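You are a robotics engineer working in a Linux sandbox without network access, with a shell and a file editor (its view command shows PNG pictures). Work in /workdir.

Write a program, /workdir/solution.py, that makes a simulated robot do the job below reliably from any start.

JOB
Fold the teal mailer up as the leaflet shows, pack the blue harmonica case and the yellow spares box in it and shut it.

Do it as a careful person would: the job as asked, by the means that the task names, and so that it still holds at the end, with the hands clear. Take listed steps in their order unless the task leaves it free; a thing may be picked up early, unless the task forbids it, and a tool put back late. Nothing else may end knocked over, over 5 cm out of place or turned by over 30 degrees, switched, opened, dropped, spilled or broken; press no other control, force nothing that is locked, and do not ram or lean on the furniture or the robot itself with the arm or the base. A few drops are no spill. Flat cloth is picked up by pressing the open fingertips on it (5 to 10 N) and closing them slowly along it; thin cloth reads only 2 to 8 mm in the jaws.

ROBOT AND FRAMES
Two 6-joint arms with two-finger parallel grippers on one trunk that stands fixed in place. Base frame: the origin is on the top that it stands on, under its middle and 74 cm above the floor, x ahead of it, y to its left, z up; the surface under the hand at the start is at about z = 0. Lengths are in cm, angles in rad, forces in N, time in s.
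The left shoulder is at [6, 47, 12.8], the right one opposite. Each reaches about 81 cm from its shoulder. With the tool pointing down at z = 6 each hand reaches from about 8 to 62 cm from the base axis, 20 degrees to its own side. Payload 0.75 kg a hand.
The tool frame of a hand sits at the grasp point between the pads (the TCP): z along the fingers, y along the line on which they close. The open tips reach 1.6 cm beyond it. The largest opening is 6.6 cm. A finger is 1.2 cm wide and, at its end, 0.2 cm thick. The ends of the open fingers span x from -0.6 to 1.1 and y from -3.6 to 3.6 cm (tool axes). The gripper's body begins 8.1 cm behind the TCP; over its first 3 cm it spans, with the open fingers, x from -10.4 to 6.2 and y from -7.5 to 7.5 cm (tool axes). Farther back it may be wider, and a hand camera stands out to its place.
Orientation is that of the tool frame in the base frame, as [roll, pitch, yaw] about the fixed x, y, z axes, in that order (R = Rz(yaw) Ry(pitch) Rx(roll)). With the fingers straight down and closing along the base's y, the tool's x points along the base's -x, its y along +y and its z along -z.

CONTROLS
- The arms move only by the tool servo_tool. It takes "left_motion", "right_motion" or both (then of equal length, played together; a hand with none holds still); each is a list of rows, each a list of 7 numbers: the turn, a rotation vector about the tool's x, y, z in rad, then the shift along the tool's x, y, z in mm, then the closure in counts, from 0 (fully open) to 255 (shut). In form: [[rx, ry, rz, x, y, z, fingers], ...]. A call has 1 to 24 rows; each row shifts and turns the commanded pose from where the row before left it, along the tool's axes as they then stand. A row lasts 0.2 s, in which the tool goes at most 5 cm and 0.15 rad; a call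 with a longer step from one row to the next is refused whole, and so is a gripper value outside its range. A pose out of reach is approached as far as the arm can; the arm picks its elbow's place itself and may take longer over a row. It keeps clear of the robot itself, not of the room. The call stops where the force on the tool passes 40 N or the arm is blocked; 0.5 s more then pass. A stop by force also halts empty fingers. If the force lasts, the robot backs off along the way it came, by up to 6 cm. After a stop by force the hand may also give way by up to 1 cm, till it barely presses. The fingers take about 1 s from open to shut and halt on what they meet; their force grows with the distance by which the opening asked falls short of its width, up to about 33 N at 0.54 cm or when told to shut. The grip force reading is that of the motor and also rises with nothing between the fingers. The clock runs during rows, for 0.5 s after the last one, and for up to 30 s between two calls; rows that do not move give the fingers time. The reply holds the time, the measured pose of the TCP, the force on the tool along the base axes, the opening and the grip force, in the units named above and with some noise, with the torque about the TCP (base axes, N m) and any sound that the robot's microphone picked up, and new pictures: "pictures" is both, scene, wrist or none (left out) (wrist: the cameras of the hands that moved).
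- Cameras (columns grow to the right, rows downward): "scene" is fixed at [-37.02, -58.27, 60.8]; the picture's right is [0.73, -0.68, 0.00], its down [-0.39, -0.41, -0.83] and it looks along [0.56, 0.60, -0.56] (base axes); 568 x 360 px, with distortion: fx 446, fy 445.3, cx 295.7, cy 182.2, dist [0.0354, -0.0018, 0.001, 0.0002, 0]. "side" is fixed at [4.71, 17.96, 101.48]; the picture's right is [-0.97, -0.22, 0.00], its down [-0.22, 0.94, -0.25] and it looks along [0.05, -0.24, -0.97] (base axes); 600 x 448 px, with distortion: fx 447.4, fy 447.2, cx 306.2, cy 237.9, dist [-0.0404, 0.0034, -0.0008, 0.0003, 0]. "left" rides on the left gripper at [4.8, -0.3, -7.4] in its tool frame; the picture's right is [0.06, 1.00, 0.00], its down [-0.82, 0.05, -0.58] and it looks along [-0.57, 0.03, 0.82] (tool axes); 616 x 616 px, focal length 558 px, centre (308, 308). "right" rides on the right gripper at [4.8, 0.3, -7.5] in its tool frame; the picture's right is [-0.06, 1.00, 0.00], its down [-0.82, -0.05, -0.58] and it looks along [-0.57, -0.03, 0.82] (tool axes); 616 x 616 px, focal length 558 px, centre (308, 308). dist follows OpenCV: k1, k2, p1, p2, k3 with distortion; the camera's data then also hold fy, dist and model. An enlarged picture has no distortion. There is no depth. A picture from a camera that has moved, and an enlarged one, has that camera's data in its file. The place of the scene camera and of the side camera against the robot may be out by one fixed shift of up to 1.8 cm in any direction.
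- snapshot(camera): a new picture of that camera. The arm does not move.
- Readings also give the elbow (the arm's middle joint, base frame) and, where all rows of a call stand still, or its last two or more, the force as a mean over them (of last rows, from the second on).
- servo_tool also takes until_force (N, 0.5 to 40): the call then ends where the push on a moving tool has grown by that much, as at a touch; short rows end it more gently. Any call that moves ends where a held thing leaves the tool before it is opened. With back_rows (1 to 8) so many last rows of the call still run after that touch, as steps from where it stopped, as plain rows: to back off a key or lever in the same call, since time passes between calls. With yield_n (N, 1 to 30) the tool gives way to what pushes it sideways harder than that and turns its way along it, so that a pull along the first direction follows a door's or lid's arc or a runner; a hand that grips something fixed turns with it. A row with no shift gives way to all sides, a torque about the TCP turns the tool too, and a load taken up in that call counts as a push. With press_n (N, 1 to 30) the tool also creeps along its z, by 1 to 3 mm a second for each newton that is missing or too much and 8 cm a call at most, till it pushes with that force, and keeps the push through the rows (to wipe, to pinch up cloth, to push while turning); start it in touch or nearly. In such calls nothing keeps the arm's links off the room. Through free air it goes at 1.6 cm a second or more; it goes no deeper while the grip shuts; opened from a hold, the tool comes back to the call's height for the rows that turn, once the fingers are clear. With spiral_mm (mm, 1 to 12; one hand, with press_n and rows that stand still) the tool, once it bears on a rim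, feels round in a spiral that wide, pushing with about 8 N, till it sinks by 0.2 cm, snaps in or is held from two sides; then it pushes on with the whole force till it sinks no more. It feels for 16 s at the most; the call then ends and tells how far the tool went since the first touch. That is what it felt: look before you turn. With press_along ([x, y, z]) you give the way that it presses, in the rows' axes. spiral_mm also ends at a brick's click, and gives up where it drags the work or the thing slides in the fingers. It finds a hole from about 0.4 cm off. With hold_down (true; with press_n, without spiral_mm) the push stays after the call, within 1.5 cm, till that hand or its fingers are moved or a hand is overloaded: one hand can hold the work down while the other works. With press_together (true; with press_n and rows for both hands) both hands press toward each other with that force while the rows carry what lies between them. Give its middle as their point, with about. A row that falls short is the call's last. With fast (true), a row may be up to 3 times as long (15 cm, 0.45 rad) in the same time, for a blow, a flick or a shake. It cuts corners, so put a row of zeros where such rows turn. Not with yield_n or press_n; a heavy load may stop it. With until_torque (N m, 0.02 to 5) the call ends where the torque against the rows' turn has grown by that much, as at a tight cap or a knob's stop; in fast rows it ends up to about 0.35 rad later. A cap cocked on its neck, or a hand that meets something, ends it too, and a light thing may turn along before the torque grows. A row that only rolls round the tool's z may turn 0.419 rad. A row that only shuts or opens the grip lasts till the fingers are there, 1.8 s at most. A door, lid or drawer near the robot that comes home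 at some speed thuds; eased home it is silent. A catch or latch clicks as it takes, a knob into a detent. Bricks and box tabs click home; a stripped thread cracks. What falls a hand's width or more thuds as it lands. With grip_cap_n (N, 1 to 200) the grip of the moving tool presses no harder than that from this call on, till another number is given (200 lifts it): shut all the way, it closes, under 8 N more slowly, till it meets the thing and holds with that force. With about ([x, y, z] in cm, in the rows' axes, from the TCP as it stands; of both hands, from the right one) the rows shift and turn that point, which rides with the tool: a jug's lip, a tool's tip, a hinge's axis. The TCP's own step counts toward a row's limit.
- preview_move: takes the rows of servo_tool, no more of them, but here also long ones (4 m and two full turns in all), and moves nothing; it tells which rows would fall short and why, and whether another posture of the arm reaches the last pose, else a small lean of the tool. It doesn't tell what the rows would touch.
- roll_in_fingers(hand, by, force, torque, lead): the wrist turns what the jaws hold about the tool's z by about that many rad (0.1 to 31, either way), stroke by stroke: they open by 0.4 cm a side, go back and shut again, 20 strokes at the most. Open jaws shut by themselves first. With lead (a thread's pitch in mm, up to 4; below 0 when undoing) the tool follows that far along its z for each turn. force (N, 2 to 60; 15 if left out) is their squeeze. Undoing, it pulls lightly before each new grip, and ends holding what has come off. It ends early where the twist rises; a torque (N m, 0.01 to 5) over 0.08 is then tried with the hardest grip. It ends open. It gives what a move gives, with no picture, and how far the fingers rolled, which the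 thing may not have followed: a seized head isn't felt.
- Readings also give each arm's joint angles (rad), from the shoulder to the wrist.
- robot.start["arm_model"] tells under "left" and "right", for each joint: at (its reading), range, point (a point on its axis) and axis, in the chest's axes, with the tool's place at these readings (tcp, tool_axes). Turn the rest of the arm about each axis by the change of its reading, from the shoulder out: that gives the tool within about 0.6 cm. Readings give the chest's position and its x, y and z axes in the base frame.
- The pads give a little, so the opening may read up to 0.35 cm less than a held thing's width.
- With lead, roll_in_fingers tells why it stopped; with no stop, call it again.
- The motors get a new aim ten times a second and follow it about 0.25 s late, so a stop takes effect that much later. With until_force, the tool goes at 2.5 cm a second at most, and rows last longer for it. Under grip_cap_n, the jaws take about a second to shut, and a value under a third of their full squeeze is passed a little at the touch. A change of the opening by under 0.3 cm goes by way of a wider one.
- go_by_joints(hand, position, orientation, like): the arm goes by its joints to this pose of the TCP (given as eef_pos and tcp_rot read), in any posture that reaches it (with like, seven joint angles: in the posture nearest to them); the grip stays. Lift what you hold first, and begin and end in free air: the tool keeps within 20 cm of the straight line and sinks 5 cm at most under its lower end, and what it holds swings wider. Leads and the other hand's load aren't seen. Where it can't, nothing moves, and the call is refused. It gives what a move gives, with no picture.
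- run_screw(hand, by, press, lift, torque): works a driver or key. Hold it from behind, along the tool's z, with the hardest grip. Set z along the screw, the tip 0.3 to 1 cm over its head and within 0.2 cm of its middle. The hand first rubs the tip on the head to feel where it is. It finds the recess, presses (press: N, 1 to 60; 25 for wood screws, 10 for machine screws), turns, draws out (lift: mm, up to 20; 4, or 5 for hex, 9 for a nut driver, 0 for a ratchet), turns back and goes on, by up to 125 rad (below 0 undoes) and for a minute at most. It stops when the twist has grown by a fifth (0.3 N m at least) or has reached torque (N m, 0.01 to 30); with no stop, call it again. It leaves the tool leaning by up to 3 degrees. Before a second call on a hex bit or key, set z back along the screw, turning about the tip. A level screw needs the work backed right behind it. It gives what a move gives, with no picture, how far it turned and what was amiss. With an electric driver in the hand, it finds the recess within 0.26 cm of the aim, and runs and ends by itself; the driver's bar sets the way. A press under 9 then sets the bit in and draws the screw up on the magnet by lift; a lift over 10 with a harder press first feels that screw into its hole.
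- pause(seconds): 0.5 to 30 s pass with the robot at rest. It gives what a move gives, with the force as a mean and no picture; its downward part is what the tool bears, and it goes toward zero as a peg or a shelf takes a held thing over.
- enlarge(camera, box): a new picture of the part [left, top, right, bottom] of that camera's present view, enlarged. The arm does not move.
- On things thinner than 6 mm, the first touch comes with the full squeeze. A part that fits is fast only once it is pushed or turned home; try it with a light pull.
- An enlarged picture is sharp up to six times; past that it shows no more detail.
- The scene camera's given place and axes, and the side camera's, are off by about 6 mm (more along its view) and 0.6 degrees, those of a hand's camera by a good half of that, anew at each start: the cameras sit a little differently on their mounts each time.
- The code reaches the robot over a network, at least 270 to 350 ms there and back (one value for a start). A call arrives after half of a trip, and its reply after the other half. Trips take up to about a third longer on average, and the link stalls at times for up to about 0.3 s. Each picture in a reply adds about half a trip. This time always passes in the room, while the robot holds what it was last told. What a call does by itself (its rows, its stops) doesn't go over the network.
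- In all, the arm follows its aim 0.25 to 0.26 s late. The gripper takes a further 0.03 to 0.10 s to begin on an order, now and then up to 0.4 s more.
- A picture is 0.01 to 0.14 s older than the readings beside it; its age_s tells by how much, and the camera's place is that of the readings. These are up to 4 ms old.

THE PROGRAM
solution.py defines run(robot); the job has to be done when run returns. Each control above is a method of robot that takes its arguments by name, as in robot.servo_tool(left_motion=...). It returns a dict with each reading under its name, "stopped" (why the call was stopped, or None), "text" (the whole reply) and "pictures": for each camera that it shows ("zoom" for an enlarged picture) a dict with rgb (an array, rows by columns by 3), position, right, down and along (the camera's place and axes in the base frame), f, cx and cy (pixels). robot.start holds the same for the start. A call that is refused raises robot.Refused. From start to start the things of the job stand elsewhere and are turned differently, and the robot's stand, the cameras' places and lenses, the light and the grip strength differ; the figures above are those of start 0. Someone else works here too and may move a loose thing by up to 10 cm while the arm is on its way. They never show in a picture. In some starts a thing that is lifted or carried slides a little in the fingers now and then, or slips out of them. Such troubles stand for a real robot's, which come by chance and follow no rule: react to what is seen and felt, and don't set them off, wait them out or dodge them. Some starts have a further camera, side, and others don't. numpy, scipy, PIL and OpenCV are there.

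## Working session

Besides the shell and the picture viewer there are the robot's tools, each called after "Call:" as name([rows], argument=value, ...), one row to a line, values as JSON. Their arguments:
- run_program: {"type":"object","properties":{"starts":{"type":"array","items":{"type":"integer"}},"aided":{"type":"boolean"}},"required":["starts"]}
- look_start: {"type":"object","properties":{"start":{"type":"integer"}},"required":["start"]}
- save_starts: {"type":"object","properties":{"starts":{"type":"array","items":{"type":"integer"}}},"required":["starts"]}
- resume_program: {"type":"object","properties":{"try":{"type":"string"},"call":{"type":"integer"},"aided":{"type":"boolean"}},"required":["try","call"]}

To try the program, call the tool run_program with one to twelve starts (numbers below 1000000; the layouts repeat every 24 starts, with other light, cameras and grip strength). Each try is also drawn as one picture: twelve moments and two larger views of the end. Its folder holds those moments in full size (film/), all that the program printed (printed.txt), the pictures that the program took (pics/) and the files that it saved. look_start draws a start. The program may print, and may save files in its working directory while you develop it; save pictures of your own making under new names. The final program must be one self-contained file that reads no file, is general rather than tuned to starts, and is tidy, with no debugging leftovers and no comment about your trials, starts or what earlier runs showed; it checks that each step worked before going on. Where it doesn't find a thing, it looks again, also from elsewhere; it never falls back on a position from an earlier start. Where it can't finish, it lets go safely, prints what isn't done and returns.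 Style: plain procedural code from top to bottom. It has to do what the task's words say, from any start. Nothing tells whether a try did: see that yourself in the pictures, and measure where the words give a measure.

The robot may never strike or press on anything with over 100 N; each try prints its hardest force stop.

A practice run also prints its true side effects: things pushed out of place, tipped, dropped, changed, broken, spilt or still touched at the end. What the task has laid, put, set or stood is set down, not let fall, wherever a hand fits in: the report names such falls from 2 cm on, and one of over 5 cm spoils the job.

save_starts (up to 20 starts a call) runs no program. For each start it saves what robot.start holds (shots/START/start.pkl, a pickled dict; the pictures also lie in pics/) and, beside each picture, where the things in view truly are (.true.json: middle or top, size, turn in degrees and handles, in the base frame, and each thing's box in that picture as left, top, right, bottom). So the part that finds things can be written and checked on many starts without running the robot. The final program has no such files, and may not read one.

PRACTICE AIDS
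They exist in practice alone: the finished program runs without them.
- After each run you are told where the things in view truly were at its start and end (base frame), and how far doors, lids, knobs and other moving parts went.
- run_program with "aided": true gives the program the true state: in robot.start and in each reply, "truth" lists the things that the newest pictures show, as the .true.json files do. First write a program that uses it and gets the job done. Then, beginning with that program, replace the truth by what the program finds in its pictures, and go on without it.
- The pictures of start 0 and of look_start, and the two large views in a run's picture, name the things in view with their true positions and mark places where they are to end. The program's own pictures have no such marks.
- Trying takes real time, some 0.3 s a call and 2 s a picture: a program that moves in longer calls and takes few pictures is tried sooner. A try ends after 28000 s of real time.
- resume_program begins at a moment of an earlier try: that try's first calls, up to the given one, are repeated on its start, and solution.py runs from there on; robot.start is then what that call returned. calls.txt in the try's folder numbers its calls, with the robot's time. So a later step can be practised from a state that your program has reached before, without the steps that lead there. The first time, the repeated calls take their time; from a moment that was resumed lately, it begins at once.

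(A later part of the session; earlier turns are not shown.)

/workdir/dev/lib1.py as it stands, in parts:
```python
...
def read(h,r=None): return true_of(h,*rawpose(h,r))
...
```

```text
truly, at the start (base frame, cm): teal mailer middle [6.5, -17.9, 0.2], turned -71.0 degrees; blue harmonica case middle [8.1, 23.8, 1.8], turned -7.0 degrees; teal mailer inside top [6.9, -17.7, 0.3], turned -71.0 degrees; yellow spares box middle [7.2, 16.6, 1.3], turned -7.0 degrees; teal mailer tuck flap middle [32.3, -9.1, 0.2], turned to -0.0 degrees (shut 90.0, open 0.0); mailer leaflet middle [56.7, -3.8, 13.3], turned -96.0 degrees; teal mailer left lid wing middle [20.1, -0.7, 0.2], turned to 0.0 degrees (shut 90.0, open 0.0); teal mailer lid middle [24.0, -11.9, 0.2], turned to -0.0 degrees (shut 90.0, open 0.0); red patch lead middle [41.2, 24.2, 0.3]; red plug middle [50.9, 21.9, 0.6], turned -90.0 degrees; teal mailer right lid wing middle [27.8, -23.2, 0.2], turned to 0.0 degrees (shut 90.0, open 0.0); teal mailer left back ear middle [11.2, -3.1, 0.2], turned to 0.0 degrees (shut 90.0, open 0.0); teal mailer right back ear middle [19.2, -26.8, 0.2], turned to 0.0 degrees (shut 90.0, open 0.0); red plug middle [50.9, 26.4, 0.6], turned -90.0 degrees; teal mailer back wall middle [15.3, -14.9, 0.2], turned to -0.0 degrees (shut 90.0, open 0.0); teal mailer right wall top middle [12.3, -34.9, 0.2], turned to 0.0 degrees (shut 90.0, open 0.0)
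truly, at the end (base frame, cm): teal mailer middle [23.4, -3.1, 0.2], turned -92.0 degrees; blue harmonica case middle [22.0, -3.0, 1.7], turned 87.0 degrees; teal mailer inside top [23.8, -3.1, 0.3], turned -92.0 degrees; yellow spares box middle [26.8, -3.3, 1.2], turned -91.0 degrees; teal mailer left wall top middle [23.7, 6.9, 7.5], turned to 84.1 degrees (shut 90.0, open 0.0); teal mailer left outer wall middle [23.7, 7.3, 3.8], turned to 89.6 degrees (shut 90.0, open 0.0); teal mailer left lid wing middle [23.9, 6.2, 4.5], turned to 89.2 degrees (shut 90.0, open 0.0); teal mailer left back ear middle [26.8, 6.8, 3.6], turned to 89.5 degrees (shut 90.0, open 0.0); teal mailer left inner wall middle [23.7, 6.6, 3.9], turned to 95.3 degrees (shut 90.0, open 0.0); teal mailer left front ear middle [20.2, 7.0, 3.9], turned to 89.5 degrees (shut 90.0, open 0.0); trackball ball middle [22.4, -55.1, 3.1], turned 74.0 degrees; red patch lead middle [41.2, 24.2, 0.3]; teal mailer lid middle [23.5, -3.1, 7.2], turned to 91.7 degrees (shut 90.0, open 0.0); small white dish middle [22.4, -55.1, 1.0], turned -106.0 degrees; goods tray middle [7.7, 20.2, 0.6], turned -97.0 degrees; teal mailer back wall middle [29.0, -3.2, 3.8], turned to 90.7 degrees (shut 90.0, open 0.0)
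truly, parts that move: teal mailer tuck flap turns from 90 (shut) to 0 (open) degrees: -0 at the start, -0 to 106.4 on the way, 87.8 at the end; teal mailer left lid wing turns from 90 (shut) to 0 (open) degrees: 0 at the start, -9.5 to 106.7 on the way, 89.2 at the end; teal mailer lid turns from 90 (shut) to 0 (open) degrees: -0 at the start, -0.3 to 93.8 on the way, 91.7 at the end; teal mailer right lid wing turns from 90 (shut) to 0 (open) degrees: 0 at the start, -0.8 to 106.4 on the way, 89.2 at the end; teal mailer left back ear turns from 90 (shut) to 0 (open) degrees: 0 at the start, -43.2 to 143.8 on the way, 89.5 at the end; teal mailer right back ear turns from 90 (shut) to 0 (open) degrees: 0 at the start, -31.3 to 147.4 on the way, 89.5 at the end; teal mailer back wall turns from 90 (shut) to 0 (open) degrees: -0 at the start, -0 to 149.1 on the way, 90.7 at the end; teal mailer right wall top turns from 90 (shut) to 0 (open) degrees: 0 at the start, -1.2 to 95.1 on the way, 85.5 at the end

start 152: the program ran to its end; ended at 1046 s after 568 calls; force stops 0; side effects: none; picture: runs/068_start152/film.png
truly, at the start (base frame, cm): teal mailer middle [10.0, -18.7, 0.2], turned -60.0 degrees; blue harmonica case middle [13.8, 27.0, 1.8], turned -78.0 degrees; teal mailer inside top [10.3, -18.5, 0.3], turned -60.0 degrees; yellow spares box middle [6.8, 25.4, 1.3], turned -78.0 degrees; mailer leaflet middle [55.4, -21.7, 13.3], turned -102.0 degrees; red patch lead middle [41.2, 24.2, 0.3]; teal mailer right lid wing middle [31.9, -19.9, 0.2], turned to 0.0 degrees (shut 90.0, open 0.0); red plug middle [50.9, 21.8, 0.6], turned -90.0 degrees; red plug middle [50.9, 26.4, 0.6], turned -90.0 degrees; teal mailer right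 back ear middle [24.2, -25.0, 0.2], turned to 0.0 degrees (shut 90.0, open 0.0); teal mailer tuck flap middle [33.6, -5.2, 0.2], turned to -0.0 degrees (shut 90.0, open 0.0); teal mailer lid middle [26.0, -9.5, 0.2], turned to -0.0 degrees (shut 90.0, open 0.0); red t-shirt middle [39.7, 43.3, 4.8], its own corners (two of the hem, then the upper outer ends) [[39.0, 52.7, 0.7], [41.7, 42.3, 0.6], [26.8, 51.3, 1.6], [45.7, 50.2, 0.5]], the middle of its top edge [36.5, 32.2, 0.8], 12% lying open; teal mailer right inner wall middle [20.9, -37.7, 0.2], turned to 0.0 degrees (shut 90.0, open 0.0); teal mailer right wall top middle [18.9, -34.3, 0.2], turned to 0.0 degrees (shut 90.0, open 0.0); teal mailer right outer wall middle [16.9, -30.9, 0.2], turned to -0.0 degrees (shut 90.0, open 0.0)
truly, at the end (base frame, cm): teal mailer middle [24.9, -2.7, 0.2], turned -91.0 degrees; blue harmonica case middle [23.5, -2.7, 1.7], turned -92.0 degrees; teal mailer inside top [25.3, -2.7, 0.3], turned -91.0 degrees; yellow spares box middle [27.9, -2.8, 1.2], turned -92.0 degrees; teal mailer left wall top middle [25.1, 7.3, 7.5], turned to 87.1 degrees (shut 90.0, open 0.0); teal mailer left outer wall middle [25.1, 7.6, 3.8], turned to 89.6 degrees (shut 90.0, open 0.0); teal mailer left lid wing middle [25.7, 6.5, 4.5], turned to 89.2 degrees (shut 90.0, open 0.0); teal mailer left back ear middle [28.3, 7.2, 3.8], turned to 89.5 degrees (shut 90.0, open 0.0); teal mailer left inner wall middle [25.1, 6.9, 3.9], turned to 92.3 degrees (shut 90.0, open 0.0); teal mailer left front ear middle [21.9, 7.4, 3.7], turned to 89.5 degrees (shut 90.0, open 0.0); red patch lead middle [41.2, 24.2, 0.3]; trackball ball middle [25.9, -55.3, 3.1], turned 88.0 degrees; teal mailer lid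 middle [25.3, -2.7, 7.2], turned to 94.4 degrees (shut 90.0, open 0.0); goods tray middle [10.3, 26.2, 0.6], turned -168.0 degrees; small white dish middle [25.9, -55.3, 1.0], turned -92.0 degrees; teal mailer back wall middle [30.7, -2.8, 3.8], turned to 88.0 degrees (shut 90.0, open 0.0)
truly, parts that move: teal mailer right lid wing turns from 90 (shut) to 0 (open) degrees: 0 at the start, -1.3 to 106 on the way, 89.2 at the end; teal mailer right back ear turns from 90 (shut) to 0 (open) degrees: 0 at the start, -32.5 to 151.7 on the way, 89.5 at the end; teal mailer tuck flap turns from 90 (shut) to 0 (open) degrees: -0 at the start, -0 to 111.7 on the way, 84.9 at the end; teal mailer lid turns from 90 (shut) to 0 (open) degrees: -0 at the start, -1.8 to 94.5 on the way, 94.4 at the end; teal mailer right inner wall turns from 90 (shut) to 0 (open) degrees: 0 at the start, -0.3 to 109.7 on the way, 94 at the end; teal mailer right wall top turns from 90 (shut) to 0 (open) degrees: 0 at the start, -0.8 to 99.4 on the way, 85.4 at the end; teal mailer right outer wall turns from 90 (shut) to 0 (open) degrees: -0 at the start, -6.5 to 90.3 on the way, 89.6 at the end; teal mailer left lid wing turns from 90 (shut) to 0 (open) degrees: 0 at the start, -10.9 to 106.3 on the way, 89.2 at the end

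start 153: the program ran to its end; ended at 906 s after 483 calls; force stops 0; side effects: none; picture: runs/068_start153/film.png
truly, at the start (base frame, cm): teal mailer middle [12.3, -14.1, 0.2], turned -93.0 degrees; blue harmonica case middle [12.8, 26.3, 1.8], turned -109.0 degrees; teal mailer inside top [12.7, -14.2, 0.3], turned -93.0 degrees; yellow spares box middle [6.0, 28.7, 1.3], turned -109.0 degrees; teal mailer left lid wing middle [31.2, -3.1, 0.2], turned to 0.0 degrees (shut 90.0, open 0.0); teal mailer lid middle [30.7, -15.0, 0.2], turned to -0.0 degrees (shut 90.0, open 0.0); teal mailer tuck flap middle [39.5, -15.5, 0.2], turned to -0.0 degrees (shut 90.0, open 0.0); teal mailer left back ear middle [22.0, -2.1, 0.2], turned to 0.0 degrees (shut 90.0, open 0.0); mailer leaflet middle [55.9, -16.1, 13.3], turned -105.0 degrees; teal mailer back wall middle [21.6, -14.6, 0.2], turned to -0.0 degrees (shut 90.0, open 0.0); teal mailer right lid wing middle [30.1, -26.9, 0.2], turned to 0.0 degrees (shut 90.0, open 0.0); red patch lead middle [41.2, 24.2, 0.3]; teal mailer left outer wall middle [13.0, -0.1, 0.2], turned to -0.0 degrees (shut 90.0, open 0.0); teal mailer right back ear middle [20.8, -27.1, 0.2], turned to 0.0 degrees (shut 90.0, open 0.0); teal mailer left wall top middle [13.2, 3.8, 0.2], turned to 0.0 degrees (shut 90.0, open 0.0); teal mailer left inner wall middle [13.4, 7.8, 0.2], turned to 0.0 degrees (shut 90.0, open 0.0)
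truly, at the end (base frame, cm): teal mailer middle [24.8, -2.8, 0.2], turned -89.0 degrees; blue harmonica case middle [23.8, -2.5, 1.7], turned -91.0 degrees; teal mailer inside top [25.2, -2.8, 0.3], turned -89.0 degrees; yellow spares box middle [28.3, -2.7, 1.2], turned -89.0 degrees; teal mailer left wall top middle [24.6, 7.3, 7.5], turned to 85.2 degrees (shut 90.0, open 0.0); teal mailer left outer wall middle [24.6, 7.6, 3.8], turned to 89.6 degrees (shut 90.0, open 0.0); teal mailer left lid wing middle [24.9, 6.5, 4.5], turned to 89.2 degrees (shut 90.0, open 0.0); teal mailer left back ear middle [27.7, 7.3, 3.7], turned to 89.5 degrees (shut 90.0, open 0.0); teal mailer left inner wall middle [24.6, 6.9, 3.9], turned to 94.2 degrees (shut 90.0, open 0.0); teal mailer left front ear middle [21.5, 7.2, 3.7], turned to 89.5 degrees (shut 90.0, open 0.0); red patch lead middle [41.2, 24.2, 0.3]; trackball ball middle [25.6, -54.9, 3.1], turned 108.0 degrees; teal mailer lid middle [24.9, -2.8, 7.2], turned to 92.3 degrees (shut 90.0, open 0.0); small white dish middle [25.6, -54.9, 1.0], turned -72.0 degrees; teal mailer back wall middle [30.4, -2.7, 3.8], turned to 90.1 degrees (shut 90.0, open 0.0); teal mailer right wall top middle [24.9, -12.8, 7.5], turned to 85.1 degrees (shut 90.0, open 0.0)
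truly, parts that move: teal mailer left lid wing turns from 90 (shut) to 0 (open) degrees: 0 at the start, -8 to 106.1 on the way, 89.2 at the end; teal mailer lid turns from 90 (shut) to 0 (open) degrees: -0 at the start, -1.4 to 95.3 on the way, 92.3 at the end; teal mailer tuck flap turns from 90 (shut) to 0 (open) degrees: -0 at the start, -0 to 105.6 on the way, 87.3 at the end; teal mailer left back ear turns from 90 (shut) to 0 (open) degrees: 0 at the start, -40.9 to 146.9 on the way, 89.5 at the end; teal mailer back wall turns from 90 (shut) to 0 (open) degrees: -0 at the start, -0 to 148.8 on the way, 90.1 at the end; teal mailer right lid wing turns from 90 (shut) to 0 (open) degrees: 0 at the start, -1.5 to 106.3 on the way, 89.2 at the end; teal mailer left outer wall turns from 90 (shut) to 0 (open) degrees: -0 at the start, -0.1 to 90.2 on the way, 89.6 at the end; teal mailer right back ear turns from 90 (shut) to 0 (open) degrees: 0 at the start, -29.3 to 146.7 on the way, 89.5 at the end

start 154: the program ran to its end; ended at 965 s after 518 calls; force stops 0; side effects: none; picture: runs/068_start154/film.png
truly, at the start (base frame, cm): teal mailer middle [6.3, -16.3, 0.2], turned -92.0 degrees; blue harmonica case middle [8.7, 24.0, 1.8], turned -103.0 degrees; teal mailer inside top [6.7, -16.3, 0.3], turned -92.0 degrees; yellow spares box middle [1.6, 25.6, 1.3], turned -103.0 degrees; mailer leaflet middle [50.3, -12.7, 13.3], turned -80.0 degrees; teal mailer tuck flap middle [33.5, -17.3, 0.2], turned to -0.0 degrees (shut 90.0, open 0.0); teal mailer lid middle [24.7, -17.0, 0.2], turned to -0.0 degrees (shut 90.0, open 0.0); teal mailer left lid wing middle [25.1, -5.1, 0.2], turned to 0.0 degrees (shut 90.0, open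 0.0); red patch lead middle [36.2, 24.2, 0.3]; red plug middle [45.9, 21.9, 0.6], turned -90.0 degrees; teal mailer back wall middle [15.6, -16.6, 0.2], turned to -0.0 degrees (shut 90.0, open 0.0); teal mailer left back ear middle [15.9, -4.1, 0.2], turned to 0.0 degrees (shut 90.0, open 0.0); teal mailer right lid wing middle [24.3, -28.9, 0.2], turned to 0.0 degrees (shut 90.0, open 0.0); red plug middle [45.9, 26.4, 0.6], turned -90.0 degrees; teal mailer right back ear middle [15.0, -29.2, 0.2], turned to 0.0 degrees (shut 90.0, open 0.0); red t-shirt middle [34.7, 43.3, 4.8], its own corners (two of the hem, then the upper outer ends) [[33.9, 52.7, 0.7], [36.7, 42.3, 0.6], [21.8, 51.3, 1.6], [40.7, 50.3, 0.5]], the middle of its top edge [31.5, 32.2, 0.8], 12% lying open
truly, at the end (base frame, cm): teal mailer middle [25.0, -2.5, 0.2], turned -91.0 degrees; blue harmonica case middle [24.1, -2.2, 1.7], turned -93.0 degrees; teal mailer inside top [25.4, -2.5, 0.3], turned -91.0 degrees; yellow spares box middle [28.6, -2.5, 1.2], turned -92.0 degrees; teal mailer left wall top middle [25.3, 7.5, 7.5], turned to 84.1 degrees (shut 90.0, open 0.0); teal mailer left outer wall middle [25.3, 7.8, 3.8], turned to 89.6 degrees (shut 90.0, open 0.0); teal mailer left lid wing middle [25.6, 6.7, 4.5], turned to 89.2 degrees (shut 90.0, open 0.0); teal mailer left back ear middle [28.4, 7.4, 3.7], turned to 89.5 degrees (shut 90.0, open 0.0); teal mailer left inner wall middle [25.3, 7.1, 3.9], turned to 95.3 degrees (shut 90.0, open 0.0); teal mailer left front ear middle [21.8, 7.6, 3.9], turned to 89.5 degrees (shut 90.0, open 0.0); red patch lead middle [36.2, 24.2, 0.3]; trackball ball middle [22.1, -54.9, 3.1], turned 57.0 degrees; teal mailer lid middle [25.2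, -2.5, 7.2], turned to 92.1 degrees (shut 90.0, open 0.0); small white dish middle [22.1, -54.9, 1.0], turned -123.0 degrees; red plug middle [45.9, 21.9, 0.6], turned -90.0 degrees; teal mailer right wall top middle [24.8, -12.5, 7.5], turned to 86.0 degrees (shut 90.0, open 0.0)
truly, parts that move: teal mailer tuck flap turns from 90 (shut) to 0 (open) degrees: -0 at the start, -1.3 to 108.4 on the way, 87.3 at the end; teal mailer lid turns from 90 (shut) to 0 (open) degrees: -0 at the start, -1.4 to 92.9 on the way, 92.1 at the end; teal mailer left lid wing turns from 90 (shut) to 0 (open) degrees: 0 at the start, -11.6 to 106.8 on the way, 89.2 at the end; teal mailer back wall turns from 90 (shut) to 0 (open) degrees: -0 at the start, -0 to 150.2 on the way, 90.2 at the end; teal mailer left back ear turns from 90 (shut) to 0 (open) degrees: 0 at the start, -45.3 to 141.4 on the way, 89.5 at the end; teal mailer right lid wing turns from 90 (shut) to 0 (open) degrees: 0 at the start, -0.8 to 106.7 on the way, 89.2 at the end; teal mailer right back ear turns from 90 (shut) to 0 (open) degrees: 0 at the start, -36.7 to 151.9 on the way, 89.5 at the end; teal mailer right inner wall turns from 90 (shut) to 0 (open) degrees: 0 at the start, 0 to 109.5 on the way, 93.4 at the end

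start 155: the program ran to its end; ended at 901 s after 493 calls; force stops 0; side effects: none; picture: runs/068_start155/film.png
truly, at the start (base frame, cm): teal mailer middle [12.6, -20.1, 0.2], turned -87.0 degrees; blue harmonica case middle [7.7, 25.2, 1.8], turned 91.0 degrees; teal mailer inside top [13.0, -20.0, 0.3], turned -87.0 degrees; yellow spares box middle [14.9, 25.3, 1.3], turned 91.0 degrees; teal mailer left lid wing middle [30.4, -7.2, 0.2], turned to 0.0 degrees (shut 90.0, open 0.0); teal mailer lid middle [31.0, -19.1, 0.2], turned to -0.0 degrees (shut 90.0, open 0.0); mailer leaflet middle [55.6, -8.9, 13.3], turned -90.0 degrees; red patch lead middle [41.2, 24.2, 0.3]; teal mailer left back ear middle [21.1, -7.1, 0.2], turned to 0.0 degrees (shut 90.0, open 0.0); teal mailer tuck flap middle [39.8, -18.7, 0.2], turned to -0.0 degrees (shut 90.0, open 0.0); teal mailer back wall middle [21.9, -19.6, 0.2], turned to -0.0 degrees (shut 90.0, open 0.0); red plug middle [50.9, 21.8, 0.6], turned -90.0 degrees; teal mailer right lid wing middle [31.6, -31.0, 0.2], turned to 0.0 degrees (shut 90.0, open 0.0); teal mailer left inner wall middle [11.5, 1.8, 0.2], turned to 0.0 degrees (shut 90.0, open 0.0); teal mailer right back ear middle [22.4, -32.1, 0.2], turned to 0.0 degrees (shut 90.0, open 0.0); teal mailer left wall top middle [11.7, -2.1, 0.2], turned to 0.0 degrees (shut 90.0, open 0.0)
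truly, at the end (base frame, cm): teal mailer middle [24.6, -2.4, 0.2], turned -90.0 degrees; blue harmonica case middle [23.4, -2.2, 1.7], turned 88.0 degrees; teal mailer inside top [25.0, -2.4, 0.3], turned -90.0 degrees; yellow spares box middle [28.1, -2.3, 1.2], turned 90.0 degrees; teal mailer left wall top middle [24.6, 7.6, 7.5], turned to 83.5 degrees (shut 90.0, open 0.0); teal mailer left outer wall middle [24.6, 8.0, 3.8], turned to 89.7 degrees (shut 90.0, open 0.0); teal mailer left lid wing middle [24.9, 6.8, 4.5], turned to 89.2 degrees (shut 90.0, open 0.0); teal mailer left back ear middle [27.7, 7.6, 3.7], turned to 89.5 degrees (shut 90.0, open 0.0); teal mailer left inner wall middle [24.6, 7.3, 3.9], turned to 95.9 degrees (shut 90.0, open 0.0); teal mailer left front ear middle [21.4, 7.6, 3.7], turned to 89.5 degrees (shut 90.0, open 0.0); red patch lead middle [41.2, 24.2, 0.3]; teal mailer lid middle [24.7, -2.4, 7.2], turned to 92.6 degrees (shut 90.0, open 0.0); trackball ball middle [28.9, -55.9, 3.1], turned 61.0 degrees; goods tray middle [11.3, 25.2, 0.6], turned 1.0 degrees; teal mailer back wall middle [30.2, -2.4, 3.8], turned to 89.8 degrees (shut 90.0, open 0.0); small white dish middle [28.9, -55.9, 1.0], turned -119.0 degrees
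truly, parts that move: teal mailer left lid wing turns from 90 (shut) to 0 (open) degrees: 0 at the start, -12.8 to 105 on the way, 89.2 at the end; teal mailer lid turns from 90 (shut) to 0 (open) degrees: -0 at the start, -1.4 to 92.7 on the way, 92.6 at the end; teal mailer left back ear turns from 90 (shut) to 0 (open) degrees: 0 at the start, -43.6 to 144.3 on the way, 89.5 at the end; teal mailer tuck flap turns from 90 (shut) to 0 (open) degrees: -0 at the start, -0 to 109.6 on the way, 86.9 at the end; teal mailer back wall turns from 90 (shut) to 0 (open) degrees: -0 at the start, -0.1 to 149.5 on the way, 89.8 at the end; teal mailer right lid wing turns from 90 (shut) to 0 (open) degrees: 0 at the start, -0.4 to 112.5 on the way, 89.2 at the end; teal mailer left inner wall turns from 90 (shut) to 0 (open) degrees: 0 at the start, 0 to 109.4 on the way, 95.9 at the end; teal mailer right back ear turns from 90 (shut) to 0 (open) degrees: 0 at the start, -33.2 to 149.6 on the way, 89.5 at the end

start 156: the program ran to its end; ended at 936 s after 505 calls; force stops 0; side effects: none; picture: runs/068_start156/film.png
truly, at the start (base frame, cm): teal mailer middle [10.3, -16.6, 0.2], turned -100.0 degrees; blue harmonica case middle [13.0, 24.1, 1.8], turned 1.0 degrees; teal mailer inside top [10.7, -16.7, 0.3], turned -100.0 degrees; yellow spares box middle [13.1, 16.9, 1.3], turned 1.0 degrees; teal mailer tuck flap middle [37.1, -21.3, 0.2], turned to -0.0 degrees (shut 90.0, open 0.0); mailer leaflet middle [56.1, -18.2, 13.3], turned -83.0 degrees; teal mailer lid middle [28.4, -19.8, 0.2], turned to -0.0 degrees (shut 90.0, open 0.0); teal mailer left lid wing middle [30.4, -8.0, 0.2], turned to 0.0 degrees (shut 90.0, open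 0.0); teal mailer right lid wing middle [26.4, -31.5, 0.2], turned to 0.0 degrees (shut 90.0, open 0.0); teal mailer back wall middle [19.5, -18.2, 0.2], turned to -0.0 degrees (shut 90.0, open 0.0); teal mailer left back ear middle [21.4, -5.8, 0.2], turned to 0.0 degrees (shut 90.0, open 0.0); teal mailer left inner wall middle [14.0, 5.0, 0.2], turned to 0.0 degrees (shut 90.0, open 0.0); teal mailer left wall top middle [13.4, 1.1, 0.2], turned to 0.0 degrees (shut 90.0, open 0.0); teal mailer right back ear middle [17.2, -30.5, 0.2], turned to 0.0 degrees (shut 90.0, open 0.0); teal mailer left outer wall middle [12.7, -2.8, 0.2], turned to -0.0 degrees (shut 90.0, open 0.0); goods tray middle [13.0, 20.5, 0.6], turned -89.0 degrees
truly, at the end (base frame, cm): teal mailer middle [24.8, -3.1, 0.2], turned -91.0 degrees; blue harmonica case middle [23.7, -3.2, 1.7], turned 89.0 degrees; teal mailer inside top [25.2, -3.1, 0.3], turned -91.0 degrees; yellow spares box middle [28.1, -3.1, 1.2], turned 89.0 degrees; teal mailer left wall top middle [25.0, 6.9, 7.5], turned to 84.5 degrees (shut 90.0, open 0.0); teal mailer left outer wall middle [25.0, 7.2, 3.8], turned to 89.6 degrees (shut 90.0, open 0.0); teal mailer left lid wing middle [25.3, 6.1, 4.5], turned to 89.2 degrees (shut 90.0, open 0.0); teal mailer left back ear middle [28.1, 6.8, 3.7], turned to 89.5 degrees (shut 90.0, open 0.0); teal mailer left inner wall middle [25.0, 6.5, 3.9], turned to 94.9 degrees (shut 90.0, open 0.0); teal mailer left front ear middle [21.9, 7.0, 3.7], turned to 89.5 degrees (shut 90.0, open 0.0); goods tray middle [13.0, 20.5, 0.6], turned -89.0 degrees; red patch lead middle [41.2, 24.2, 0.3]; trackball ball middle [24.0, -56.2, 3.1], turned 92.0 degrees; teal mailer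 lid middle [24.9, -3.1, 7.2], turned to 92.2 degrees (shut 90.0, open 0.0); small white dish middle [24.0, -56.2, 1.0], turned -88.0 degrees; teal mailer right wall top middle [24.6, -13.1, 7.5], turned to 84.9 degrees (shut 90.0, open 0.0)
truly, parts that move: teal mailer tuck flap turns from 90 (shut) to 0 (open) degrees: -0 at the start, -0 to 107.2 on the way, 87.4 at the end; teal mailer lid turns from 90 (shut) to 0 (open) degrees: -0 at the start, -0.9 to 93.6 on the way, 92.2 at the end; teal mailer left lid wing turns from 90 (shut) to 0 (open) degrees: 0 at the start, -9.8 to 105.7 on the way, 89.2 at the end; teal mailer right lid wing turns from 90 (shut) to 0 (open) degrees: 0 at the start, 0 to 106.7 on the way, 89.2 at the end; teal mailer back wall turns from 90 (shut) to 0 (open) degrees: -0 at the start, -0 to 149.5 on the way, 90.2 at the end; teal mailer left back ear turns from 90 (shut) to 0 (open) degrees: 0 at the start, -43.5 to 145.6 on the way, 89.5 at the end; teal mailer left inner wall turns from 90 (shut) to 0 (open) degrees: 0 at the start, 0 to 109.8 on the way, 94.9 at the end; teal mailer left wall top turns from 90 (shut) to 0 (open) degrees: 0 at the start, -0.1 to 98.6 on the way, 84.5 at the end
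```

```bash
cd /workdir && cat src/*.py > solution.py && wc solution.py && python3 -c "import ast;ast.parse(open('solution.py').read());print('ok')" && grep -n -i -E "truth|open\(|pickle|debug|trial|start [0-9]|imwrite|save" solution.py; cp solution.py dev/solution_069.py
```

```text
 1507  9959 73000 solution.py
ok
```

Call:
run_program(starts=[157,158,159,160,161,162,163,164,165,166,167,168])

```text
start 157: the program ran to its end; ended at 921 s after 495 calls; force stops 0; side effects: none; picture: runs/069_start157/film.png
truly, at the start (base frame, cm): teal mailer middle [7.2, -17.5, 0.2], turned -111.0 degrees; blue harmonica case middle [12.1, 22.8, 1.8], turned -104.0 degrees; teal mailer inside top [7.5, -17.6, 0.3], turned -111.0 degrees; yellow spares box middle [5.1, 24.6, 1.3], turned -104.0 degrees; teal mailer left lid wing middle [28.6, -12.9, 0.2], turned to 0.0 degrees (shut 90.0, open 0.0); red patch lead middle [41.2, 24.2, 0.3]; teal mailer lid middle [24.4, -24.0, 0.2], turned to -0.0 degrees (shut 90.0, open 0.0); teal mailer tuck flap middle [32.6, -27.1, 0.2], turned to -0.0 degrees (shut 90.0, open 0.0); teal mailer left back ear middle [20.2, -9.0, 0.2], turned to 0.0 degrees (shut 90.0, open 0.0); mailer leaflet middle [54.2, -3.6, 13.3], turned -73.0 degrees; teal mailer left inner wall middle [14.9, 3.0, 0.2], turned to 0.0 degrees (shut 90.0, open 0.0); teal mailer back wall middle [15.9, -20.8, 0.2], turned to -0.0 degrees (shut 90.0, open 0.0); red plug middle [50.9, 21.9, 0.6], turned -90.0 degrees; teal mailer left wall top middle [13.5, -0.7, 0.2], turned to 0.0 degrees (shut 90.0, open 0.0); teal mailer right lid wing middle [20.1, -35.2, 0.2], turned to 0.0 degrees (shut 90.0, open 0.0); teal mailer left outer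 wall middle [12.1, -4.4, 0.2], turned to -0.0 degrees (shut 90.0, open 0.0)
truly, at the end (base frame, cm): teal mailer middle [23.5, -2.4, 0.2], turned -90.0 degrees; blue harmonica case middle [22.3, -2.3, 1.7], turned -92.0 degrees; teal mailer inside top [23.9, -2.4, 0.3], turned -90.0 degrees; yellow spares box middle [27.1, -2.3, 1.2], turned -90.0 degrees; teal mailer left wall top middle [23.5, 7.6, 7.5], turned to 89.3 degrees (shut 90.0, open 0.0); teal mailer left outer wall middle [23.5, 7.9, 3.8], turned to 89.6 degrees (shut 90.0, open 0.0); teal mailer left lid wing middle [23.7, 6.8, 4.5], turned to 89.2 degrees (shut 90.0, open 0.0); teal mailer left back ear middle [26.5, 7.6, 3.6], turned to 89.5 degrees (shut 90.0, open 0.0); teal mailer left inner wall middle [23.5, 7.2, 3.9], turned to 90.1 degrees (shut 90.0, open 0.0); teal mailer left front ear middle [20.3, 7.6, 3.7], turned to 89.5 degrees (shut 90.0, open 0.0); trackball ball middle [24.9, -53.0, 3.1], turned 118.0 degrees; teal mailer lid middle [23.5, -2.4, 7.2], turned to 91.4 degrees (shut 90.0, open 0.0); red patch lead middle [41.2, 24.2, 0.3]; small white dish middle [24.9, -53.0, 1.0], turned -62.0 degrees; goods tray middle [8.6, 23.7, 0.6], turned 166.0 degrees; teal mailer back wall middle [29.1, -2.4, 3.8], turned to 91.0 degrees (shut 90.0, open 0.0)
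truly, parts that move: teal mailer left lid wing turns from 90 (shut) to 0 (open) degrees: 0 at the start, -12.8 to 117.2 on the way, 89.2 at the end; teal mailer lid turns from 90 (shut) to 0 (open) degrees: -0 at the start, -1.4 to 93.3 on the way, 91.4 at the end; teal mailer tuck flap turns from 90 (shut) to 0 (open) degrees: -0 at the start, -0.6 to 106.8 on the way, 88.2 at the end; teal mailer left back ear turns from 90 (shut) to 0 (open) degrees: 0 at the start, -43.2 to 147.3 on the way, 89.5 at the end; teal mailer left inner wall turns from 90 (shut) to 0 (open) degrees: 0 at the start, 0 to 109.6 on the way, 90.1 at the end; teal mailer back wall turns from 90 (shut) to 0 (open) degrees: -0 at the start, -0.1 to 149.1 on the way, 91 at the end; teal mailer left wall top turns from 90 (shut) to 0 (open) degrees: 0 at the start, 0 to 98.5 on the way, 89.3 at the end; teal mailer right lid wing turns from 90 (shut) to 0 (open) degrees: 0 at the start, -0.8 to 108.8 on the way, 89.2 at the end
The mailer is folded, packed and shut.

start 158: the program ran to its end; ended at 931 s after 492 calls; force stops 0; side effects: none; picture: runs/069_start158/film.png
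truly, at the start (base frame, cm): teal mailer middle [7.6, -18.4, 0.2], turned -112.0 degrees; blue harmonica case middle [14.8, 24.6, 1.8], turned 1.0 degrees; teal mailer inside top [8.0, -18.5, 0.3], turned -112.0 degrees; yellow spares box middle [15.0, 17.4, 1.3], turned 1.0 degrees; teal mailer left lid wing middle [29.1, -14.1, 0.2], turned to 0.0 degrees (shut 90.0, open 0.0); mailer leaflet middle [55.0, -13.6, 13.3], turned -87.0 degrees; teal mailer left inner wall middle [15.7, 2.0, 0.2], turned to 0.0 degrees (shut 90.0, open 0.0); teal mailer left back ear middle [20.8, -10.1, 0.2], turned to 0.0 degrees (shut 90.0, open 0.0); red patch lead middle [41.2, 24.2, 0.3]; teal mailer left wall top middle [14.2, -1.7, 0.2], turned to 0.0 degrees (shut 90.0, open 0.0); red plug middle [50.9, 21.9, 0.6], turned -90.0 degrees; teal mailer lid middle [24.8, -25.2, 0.2], turned to -0.0 degrees (shut 90.0, open 0.0); teal mailer tuck flap middle [32.9, -28.4, 0.2], turned to -0.0 degrees (shut 90.0, open 0.0); teal mailer left outer wall middle [12.8, -5.4, 0.2], turned to -0.0 degrees (shut 90.0, open 0.0); teal mailer back wall middle [16.3, -21.8, 0.2], turned to -0.0 degrees (shut 90.0, open 0.0); goods tray middle [14.9, 21.0, 0.6], turned -89.0 degrees
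truly, at the end (base frame, cm): teal mailer middle [25.0, -2.8, 0.2], turned -90.0 degrees; blue harmonica case middle [23.7, -2.9, 1.7], turned 89.0 degrees; teal mailer inside top [25.4, -2.8, 0.3], turned -90.0 degrees; yellow spares box middle [28.2, -3.0, 1.2], turned 89.0 degrees; teal mailer left wall top middle [25.0, 7.2, 7.5], turned to 86.2 degrees (shut 90.0, open 0.0); teal mailer left outer wall middle [25.0, 7.5, 3.8], turned to 89.6 degrees (shut 90.0, open 0.0); teal mailer left lid wing middle [25.3, 6.4, 4.5], turned to 89.2 degrees (shut 90.0, open 0.0); teal mailer left back ear middle [28.1, 7.2, 3.7], turned to 89.5 degrees (shut 90.0, open 0.0); teal mailer left inner wall middle [25.0, 6.8, 3.9], turned to 93.2 degrees (shut 90.0, open 0.0); teal mailer left front ear middle [21.9, 7.2, 3.7], turned to 89.5 degrees (shut 90.0, open 0.0); goods tray middle [14.9, 21.0, 0.6], turned -89.0 degrees; red patch lead middle [41.2, 24.2, 0.3]; trackball ball middle [27.7, -56.0, 3.1], turned 67.0 degrees; teal mailer lid middle [25.1, -2.8, 7.2], turned to 92.2 degrees (shut 90.0, open 0.0); small white dish middle [27.7, -56.0, 1.0], turned -113.0 degrees; teal mailer right wall top middle [24.9, -12.9, 7.5], turned to 85.4 degrees (shut 90.0, open 0.0)
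truly, parts that move: teal mailer left lid wing turns from 90 (shut) to 0 (open) degrees: 0 at the start, -7.1 to 106.6 on the way, 89.2 at the end; teal mailer left inner wall turns from 90 (shut) to 0 (open) degrees: 0 at the start, 0 to 105.8 on the way, 93.2 at the end; teal mailer left back ear turns from 90 (shut) to 0 (open) degrees: 0 at the start, -44.7 to 148 on the way, 89.5 at the end; teal mailer left wall top turns from 90 (shut) to 0 (open) degrees: 0 at the start, 0 to 98 on the way, 86.2 at the end; teal mailer lid turns from 90 (shut) to 0 (open) degrees: -0 at the start, -1.6 to 94 on the way, 92.2 at the end; teal mailer tuck flap turns from 90 (shut) to 0 (open) degrees: -0 at the start, -0 to 110.5 on the way, 87.3 at the end; teal mailer left outer wall turns from 90 (shut) to 0 (open) degrees: -0 at the start, -0.1 to 90.3 on the way, 89.6 at the end; teal mailer back wall turns from 90 (shut) to 0 (open) degrees: -0 at the start, -0 to 150 on the way, 90.2 at the end
The mailer is folded, packed and shut.

start 159: the program ran to its end; ended at 961 s after 511 calls; force stops 2, the hardest at 40 N; side effects: none; picture: runs/069_start159/film.png
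truly, at the start (base frame, cm): teal mailer middle [9.0, -19.5, 0.2], turned -88.0 degrees; blue harmonica case middle [7.5, 22.0, 1.8], turned -180.0 degrees; teal mailer inside top [9.4, -19.5, 0.3], turned -88.0 degrees; yellow spares box middle [7.5, 29.2, 1.3], turned -180.0 degrees; teal mailer tuck flap middle [36.2, -18.5, 0.2], turned to -0.0 degrees (shut 90.0, open 0.0); teal mailer lid middle [27.4, -18.8, 0.2], turned to -0.0 degrees (shut 90.0, open 0.0); teal mailer right lid wing middle [27.9, -30.7, 0.2], turned to 0.0 degrees (shut 90.0, open 0.0); teal mailer left lid wing middle [26.9, -6.9, 0.2], turned to 0.0 degrees (shut 90.0, open 0.0); red patch lead middle [41.2, 24.2, 0.3]; mailer leaflet middle [56.0, -12.9, 13.3], turned -81.0 degrees; teal mailer back wall middle [18.3, -19.2, 0.2], turned to -0.0 degrees (shut 90.0, open 0.0); teal mailer right back ear middle [18.6, -31.7, 0.2], turned to 0.0 degrees (shut 90.0, open 0.0); red plug middle [50.9, 21.9, 0.6], turned -90.0 degrees; teal mailer left back ear middle [17.7, -6.7, 0.2], turned to 0.0 degrees (shut 90.0, open 0.0); red plug middle [50.9, 26.4, 0.6], turned -90.0 degrees; teal mailer left inner wall middle [8.1, 2.3, 0.2], turned to 0.0 degrees (shut 90.0, open 0.0)
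truly, at the end (base frame, cm): teal mailer middle [26.2, -2.7, 0.2], turned -89.0 degrees; blue harmonica case middle [25.1, -3.1, 2.3], turned 91.0 degrees; teal mailer inside top [26.6, -2.7, 0.3], turned -89.0 degrees; yellow spares box middle [29.7, -2.6, 1.2], turned -89.0 degrees; teal mailer left wall top middle [26.1, 7.3, 7.5], turned to 86.4 degrees (shut 90.0, open 0.0); teal mailer left outer wall middle [26.1, 7.6, 3.8], turned to 89.6 degrees (shut 90.0, open 0.0); teal mailer left lid wing middle [26.3, 6.5, 4.5], turned to 89.2 degrees (shut 90.0, open 0.0); teal mailer left inner wall middle [26.1, 6.9, 3.9], turned to 93.0 degrees (shut 90.0, open 0.0); teal mailer left back ear middle [29.1, 7.3, 3.6], turned to 89.5 degrees (shut 90.0, open 0.0); teal mailer left front ear middle [22.9, 7.3, 3.7], turned to 89.5 degrees (shut 90.0, open 0.0); red patch lead middle [41.2, 24.2, 0.3]; teal mailer lid middle [26.2, -2.7, 7.2], turned to 91.7 degrees (shut 90.0, open 0.0); trackball ball middle [28.7, -56.8, 3.1], turned 87.0 degrees; teal mailer back wall middle [31.8, -2.7, 3.8], turned to 90.7 degrees (shut 90.0, open 0.0); teal mailer right wall top middle [26.3, -12.7, 7.5], turned to 85.1 degrees (shut 90.0, open 0.0); small white dish middle [28.7, -56.8, 1.0], turned -93.0 degrees
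truly, parts that move: teal mailer tuck flap turns from 90 (shut) to 0 (open) degrees: -0 at the start, -0 to 107.8 on the way, 87.9 at the end; teal mailer lid turns from 90 (shut) to 0 (open) degrees: -0 at the start, -1.9 to 93.3 on the way, 91.7 at the end; teal mailer right lid wing turns from 90 (shut) to 0 (open) degrees: 0 at the start, -0.7 to 106.3 on the way, 89.2 at the end; teal mailer left lid wing turns from 90 (shut) to 0 (open) degrees: 0 at the start, -13 to 107 on the way, 89.2 at the end; teal mailer back wall turns from 90 (shut) to 0 (open) degrees: -0 at the start, -0 to 149 on the way, 90.7 at the end; teal mailer right back ear turns from 90 (shut) to 0 (open) degrees: 0 at the start, -30.8 to 150.2 on the way, 89.5 at the end; teal mailer left back ear turns from 90 (shut) to 0 (open) degrees: 0 at the start, -43 to 147.1 on the way, 89.5 at the end; teal mailer left inner wall turns from 90 (shut) to 0 (open) degrees: 0 at the start, 0 to 109.5 on the way, 93 at the end
The mailer is folded, packed and shut.

start 160: the program ran to its end; ended at 918 s after 508 calls; force stops 2, the hardest at 40 N; side effects: none; picture: runs/069_start160/film.png
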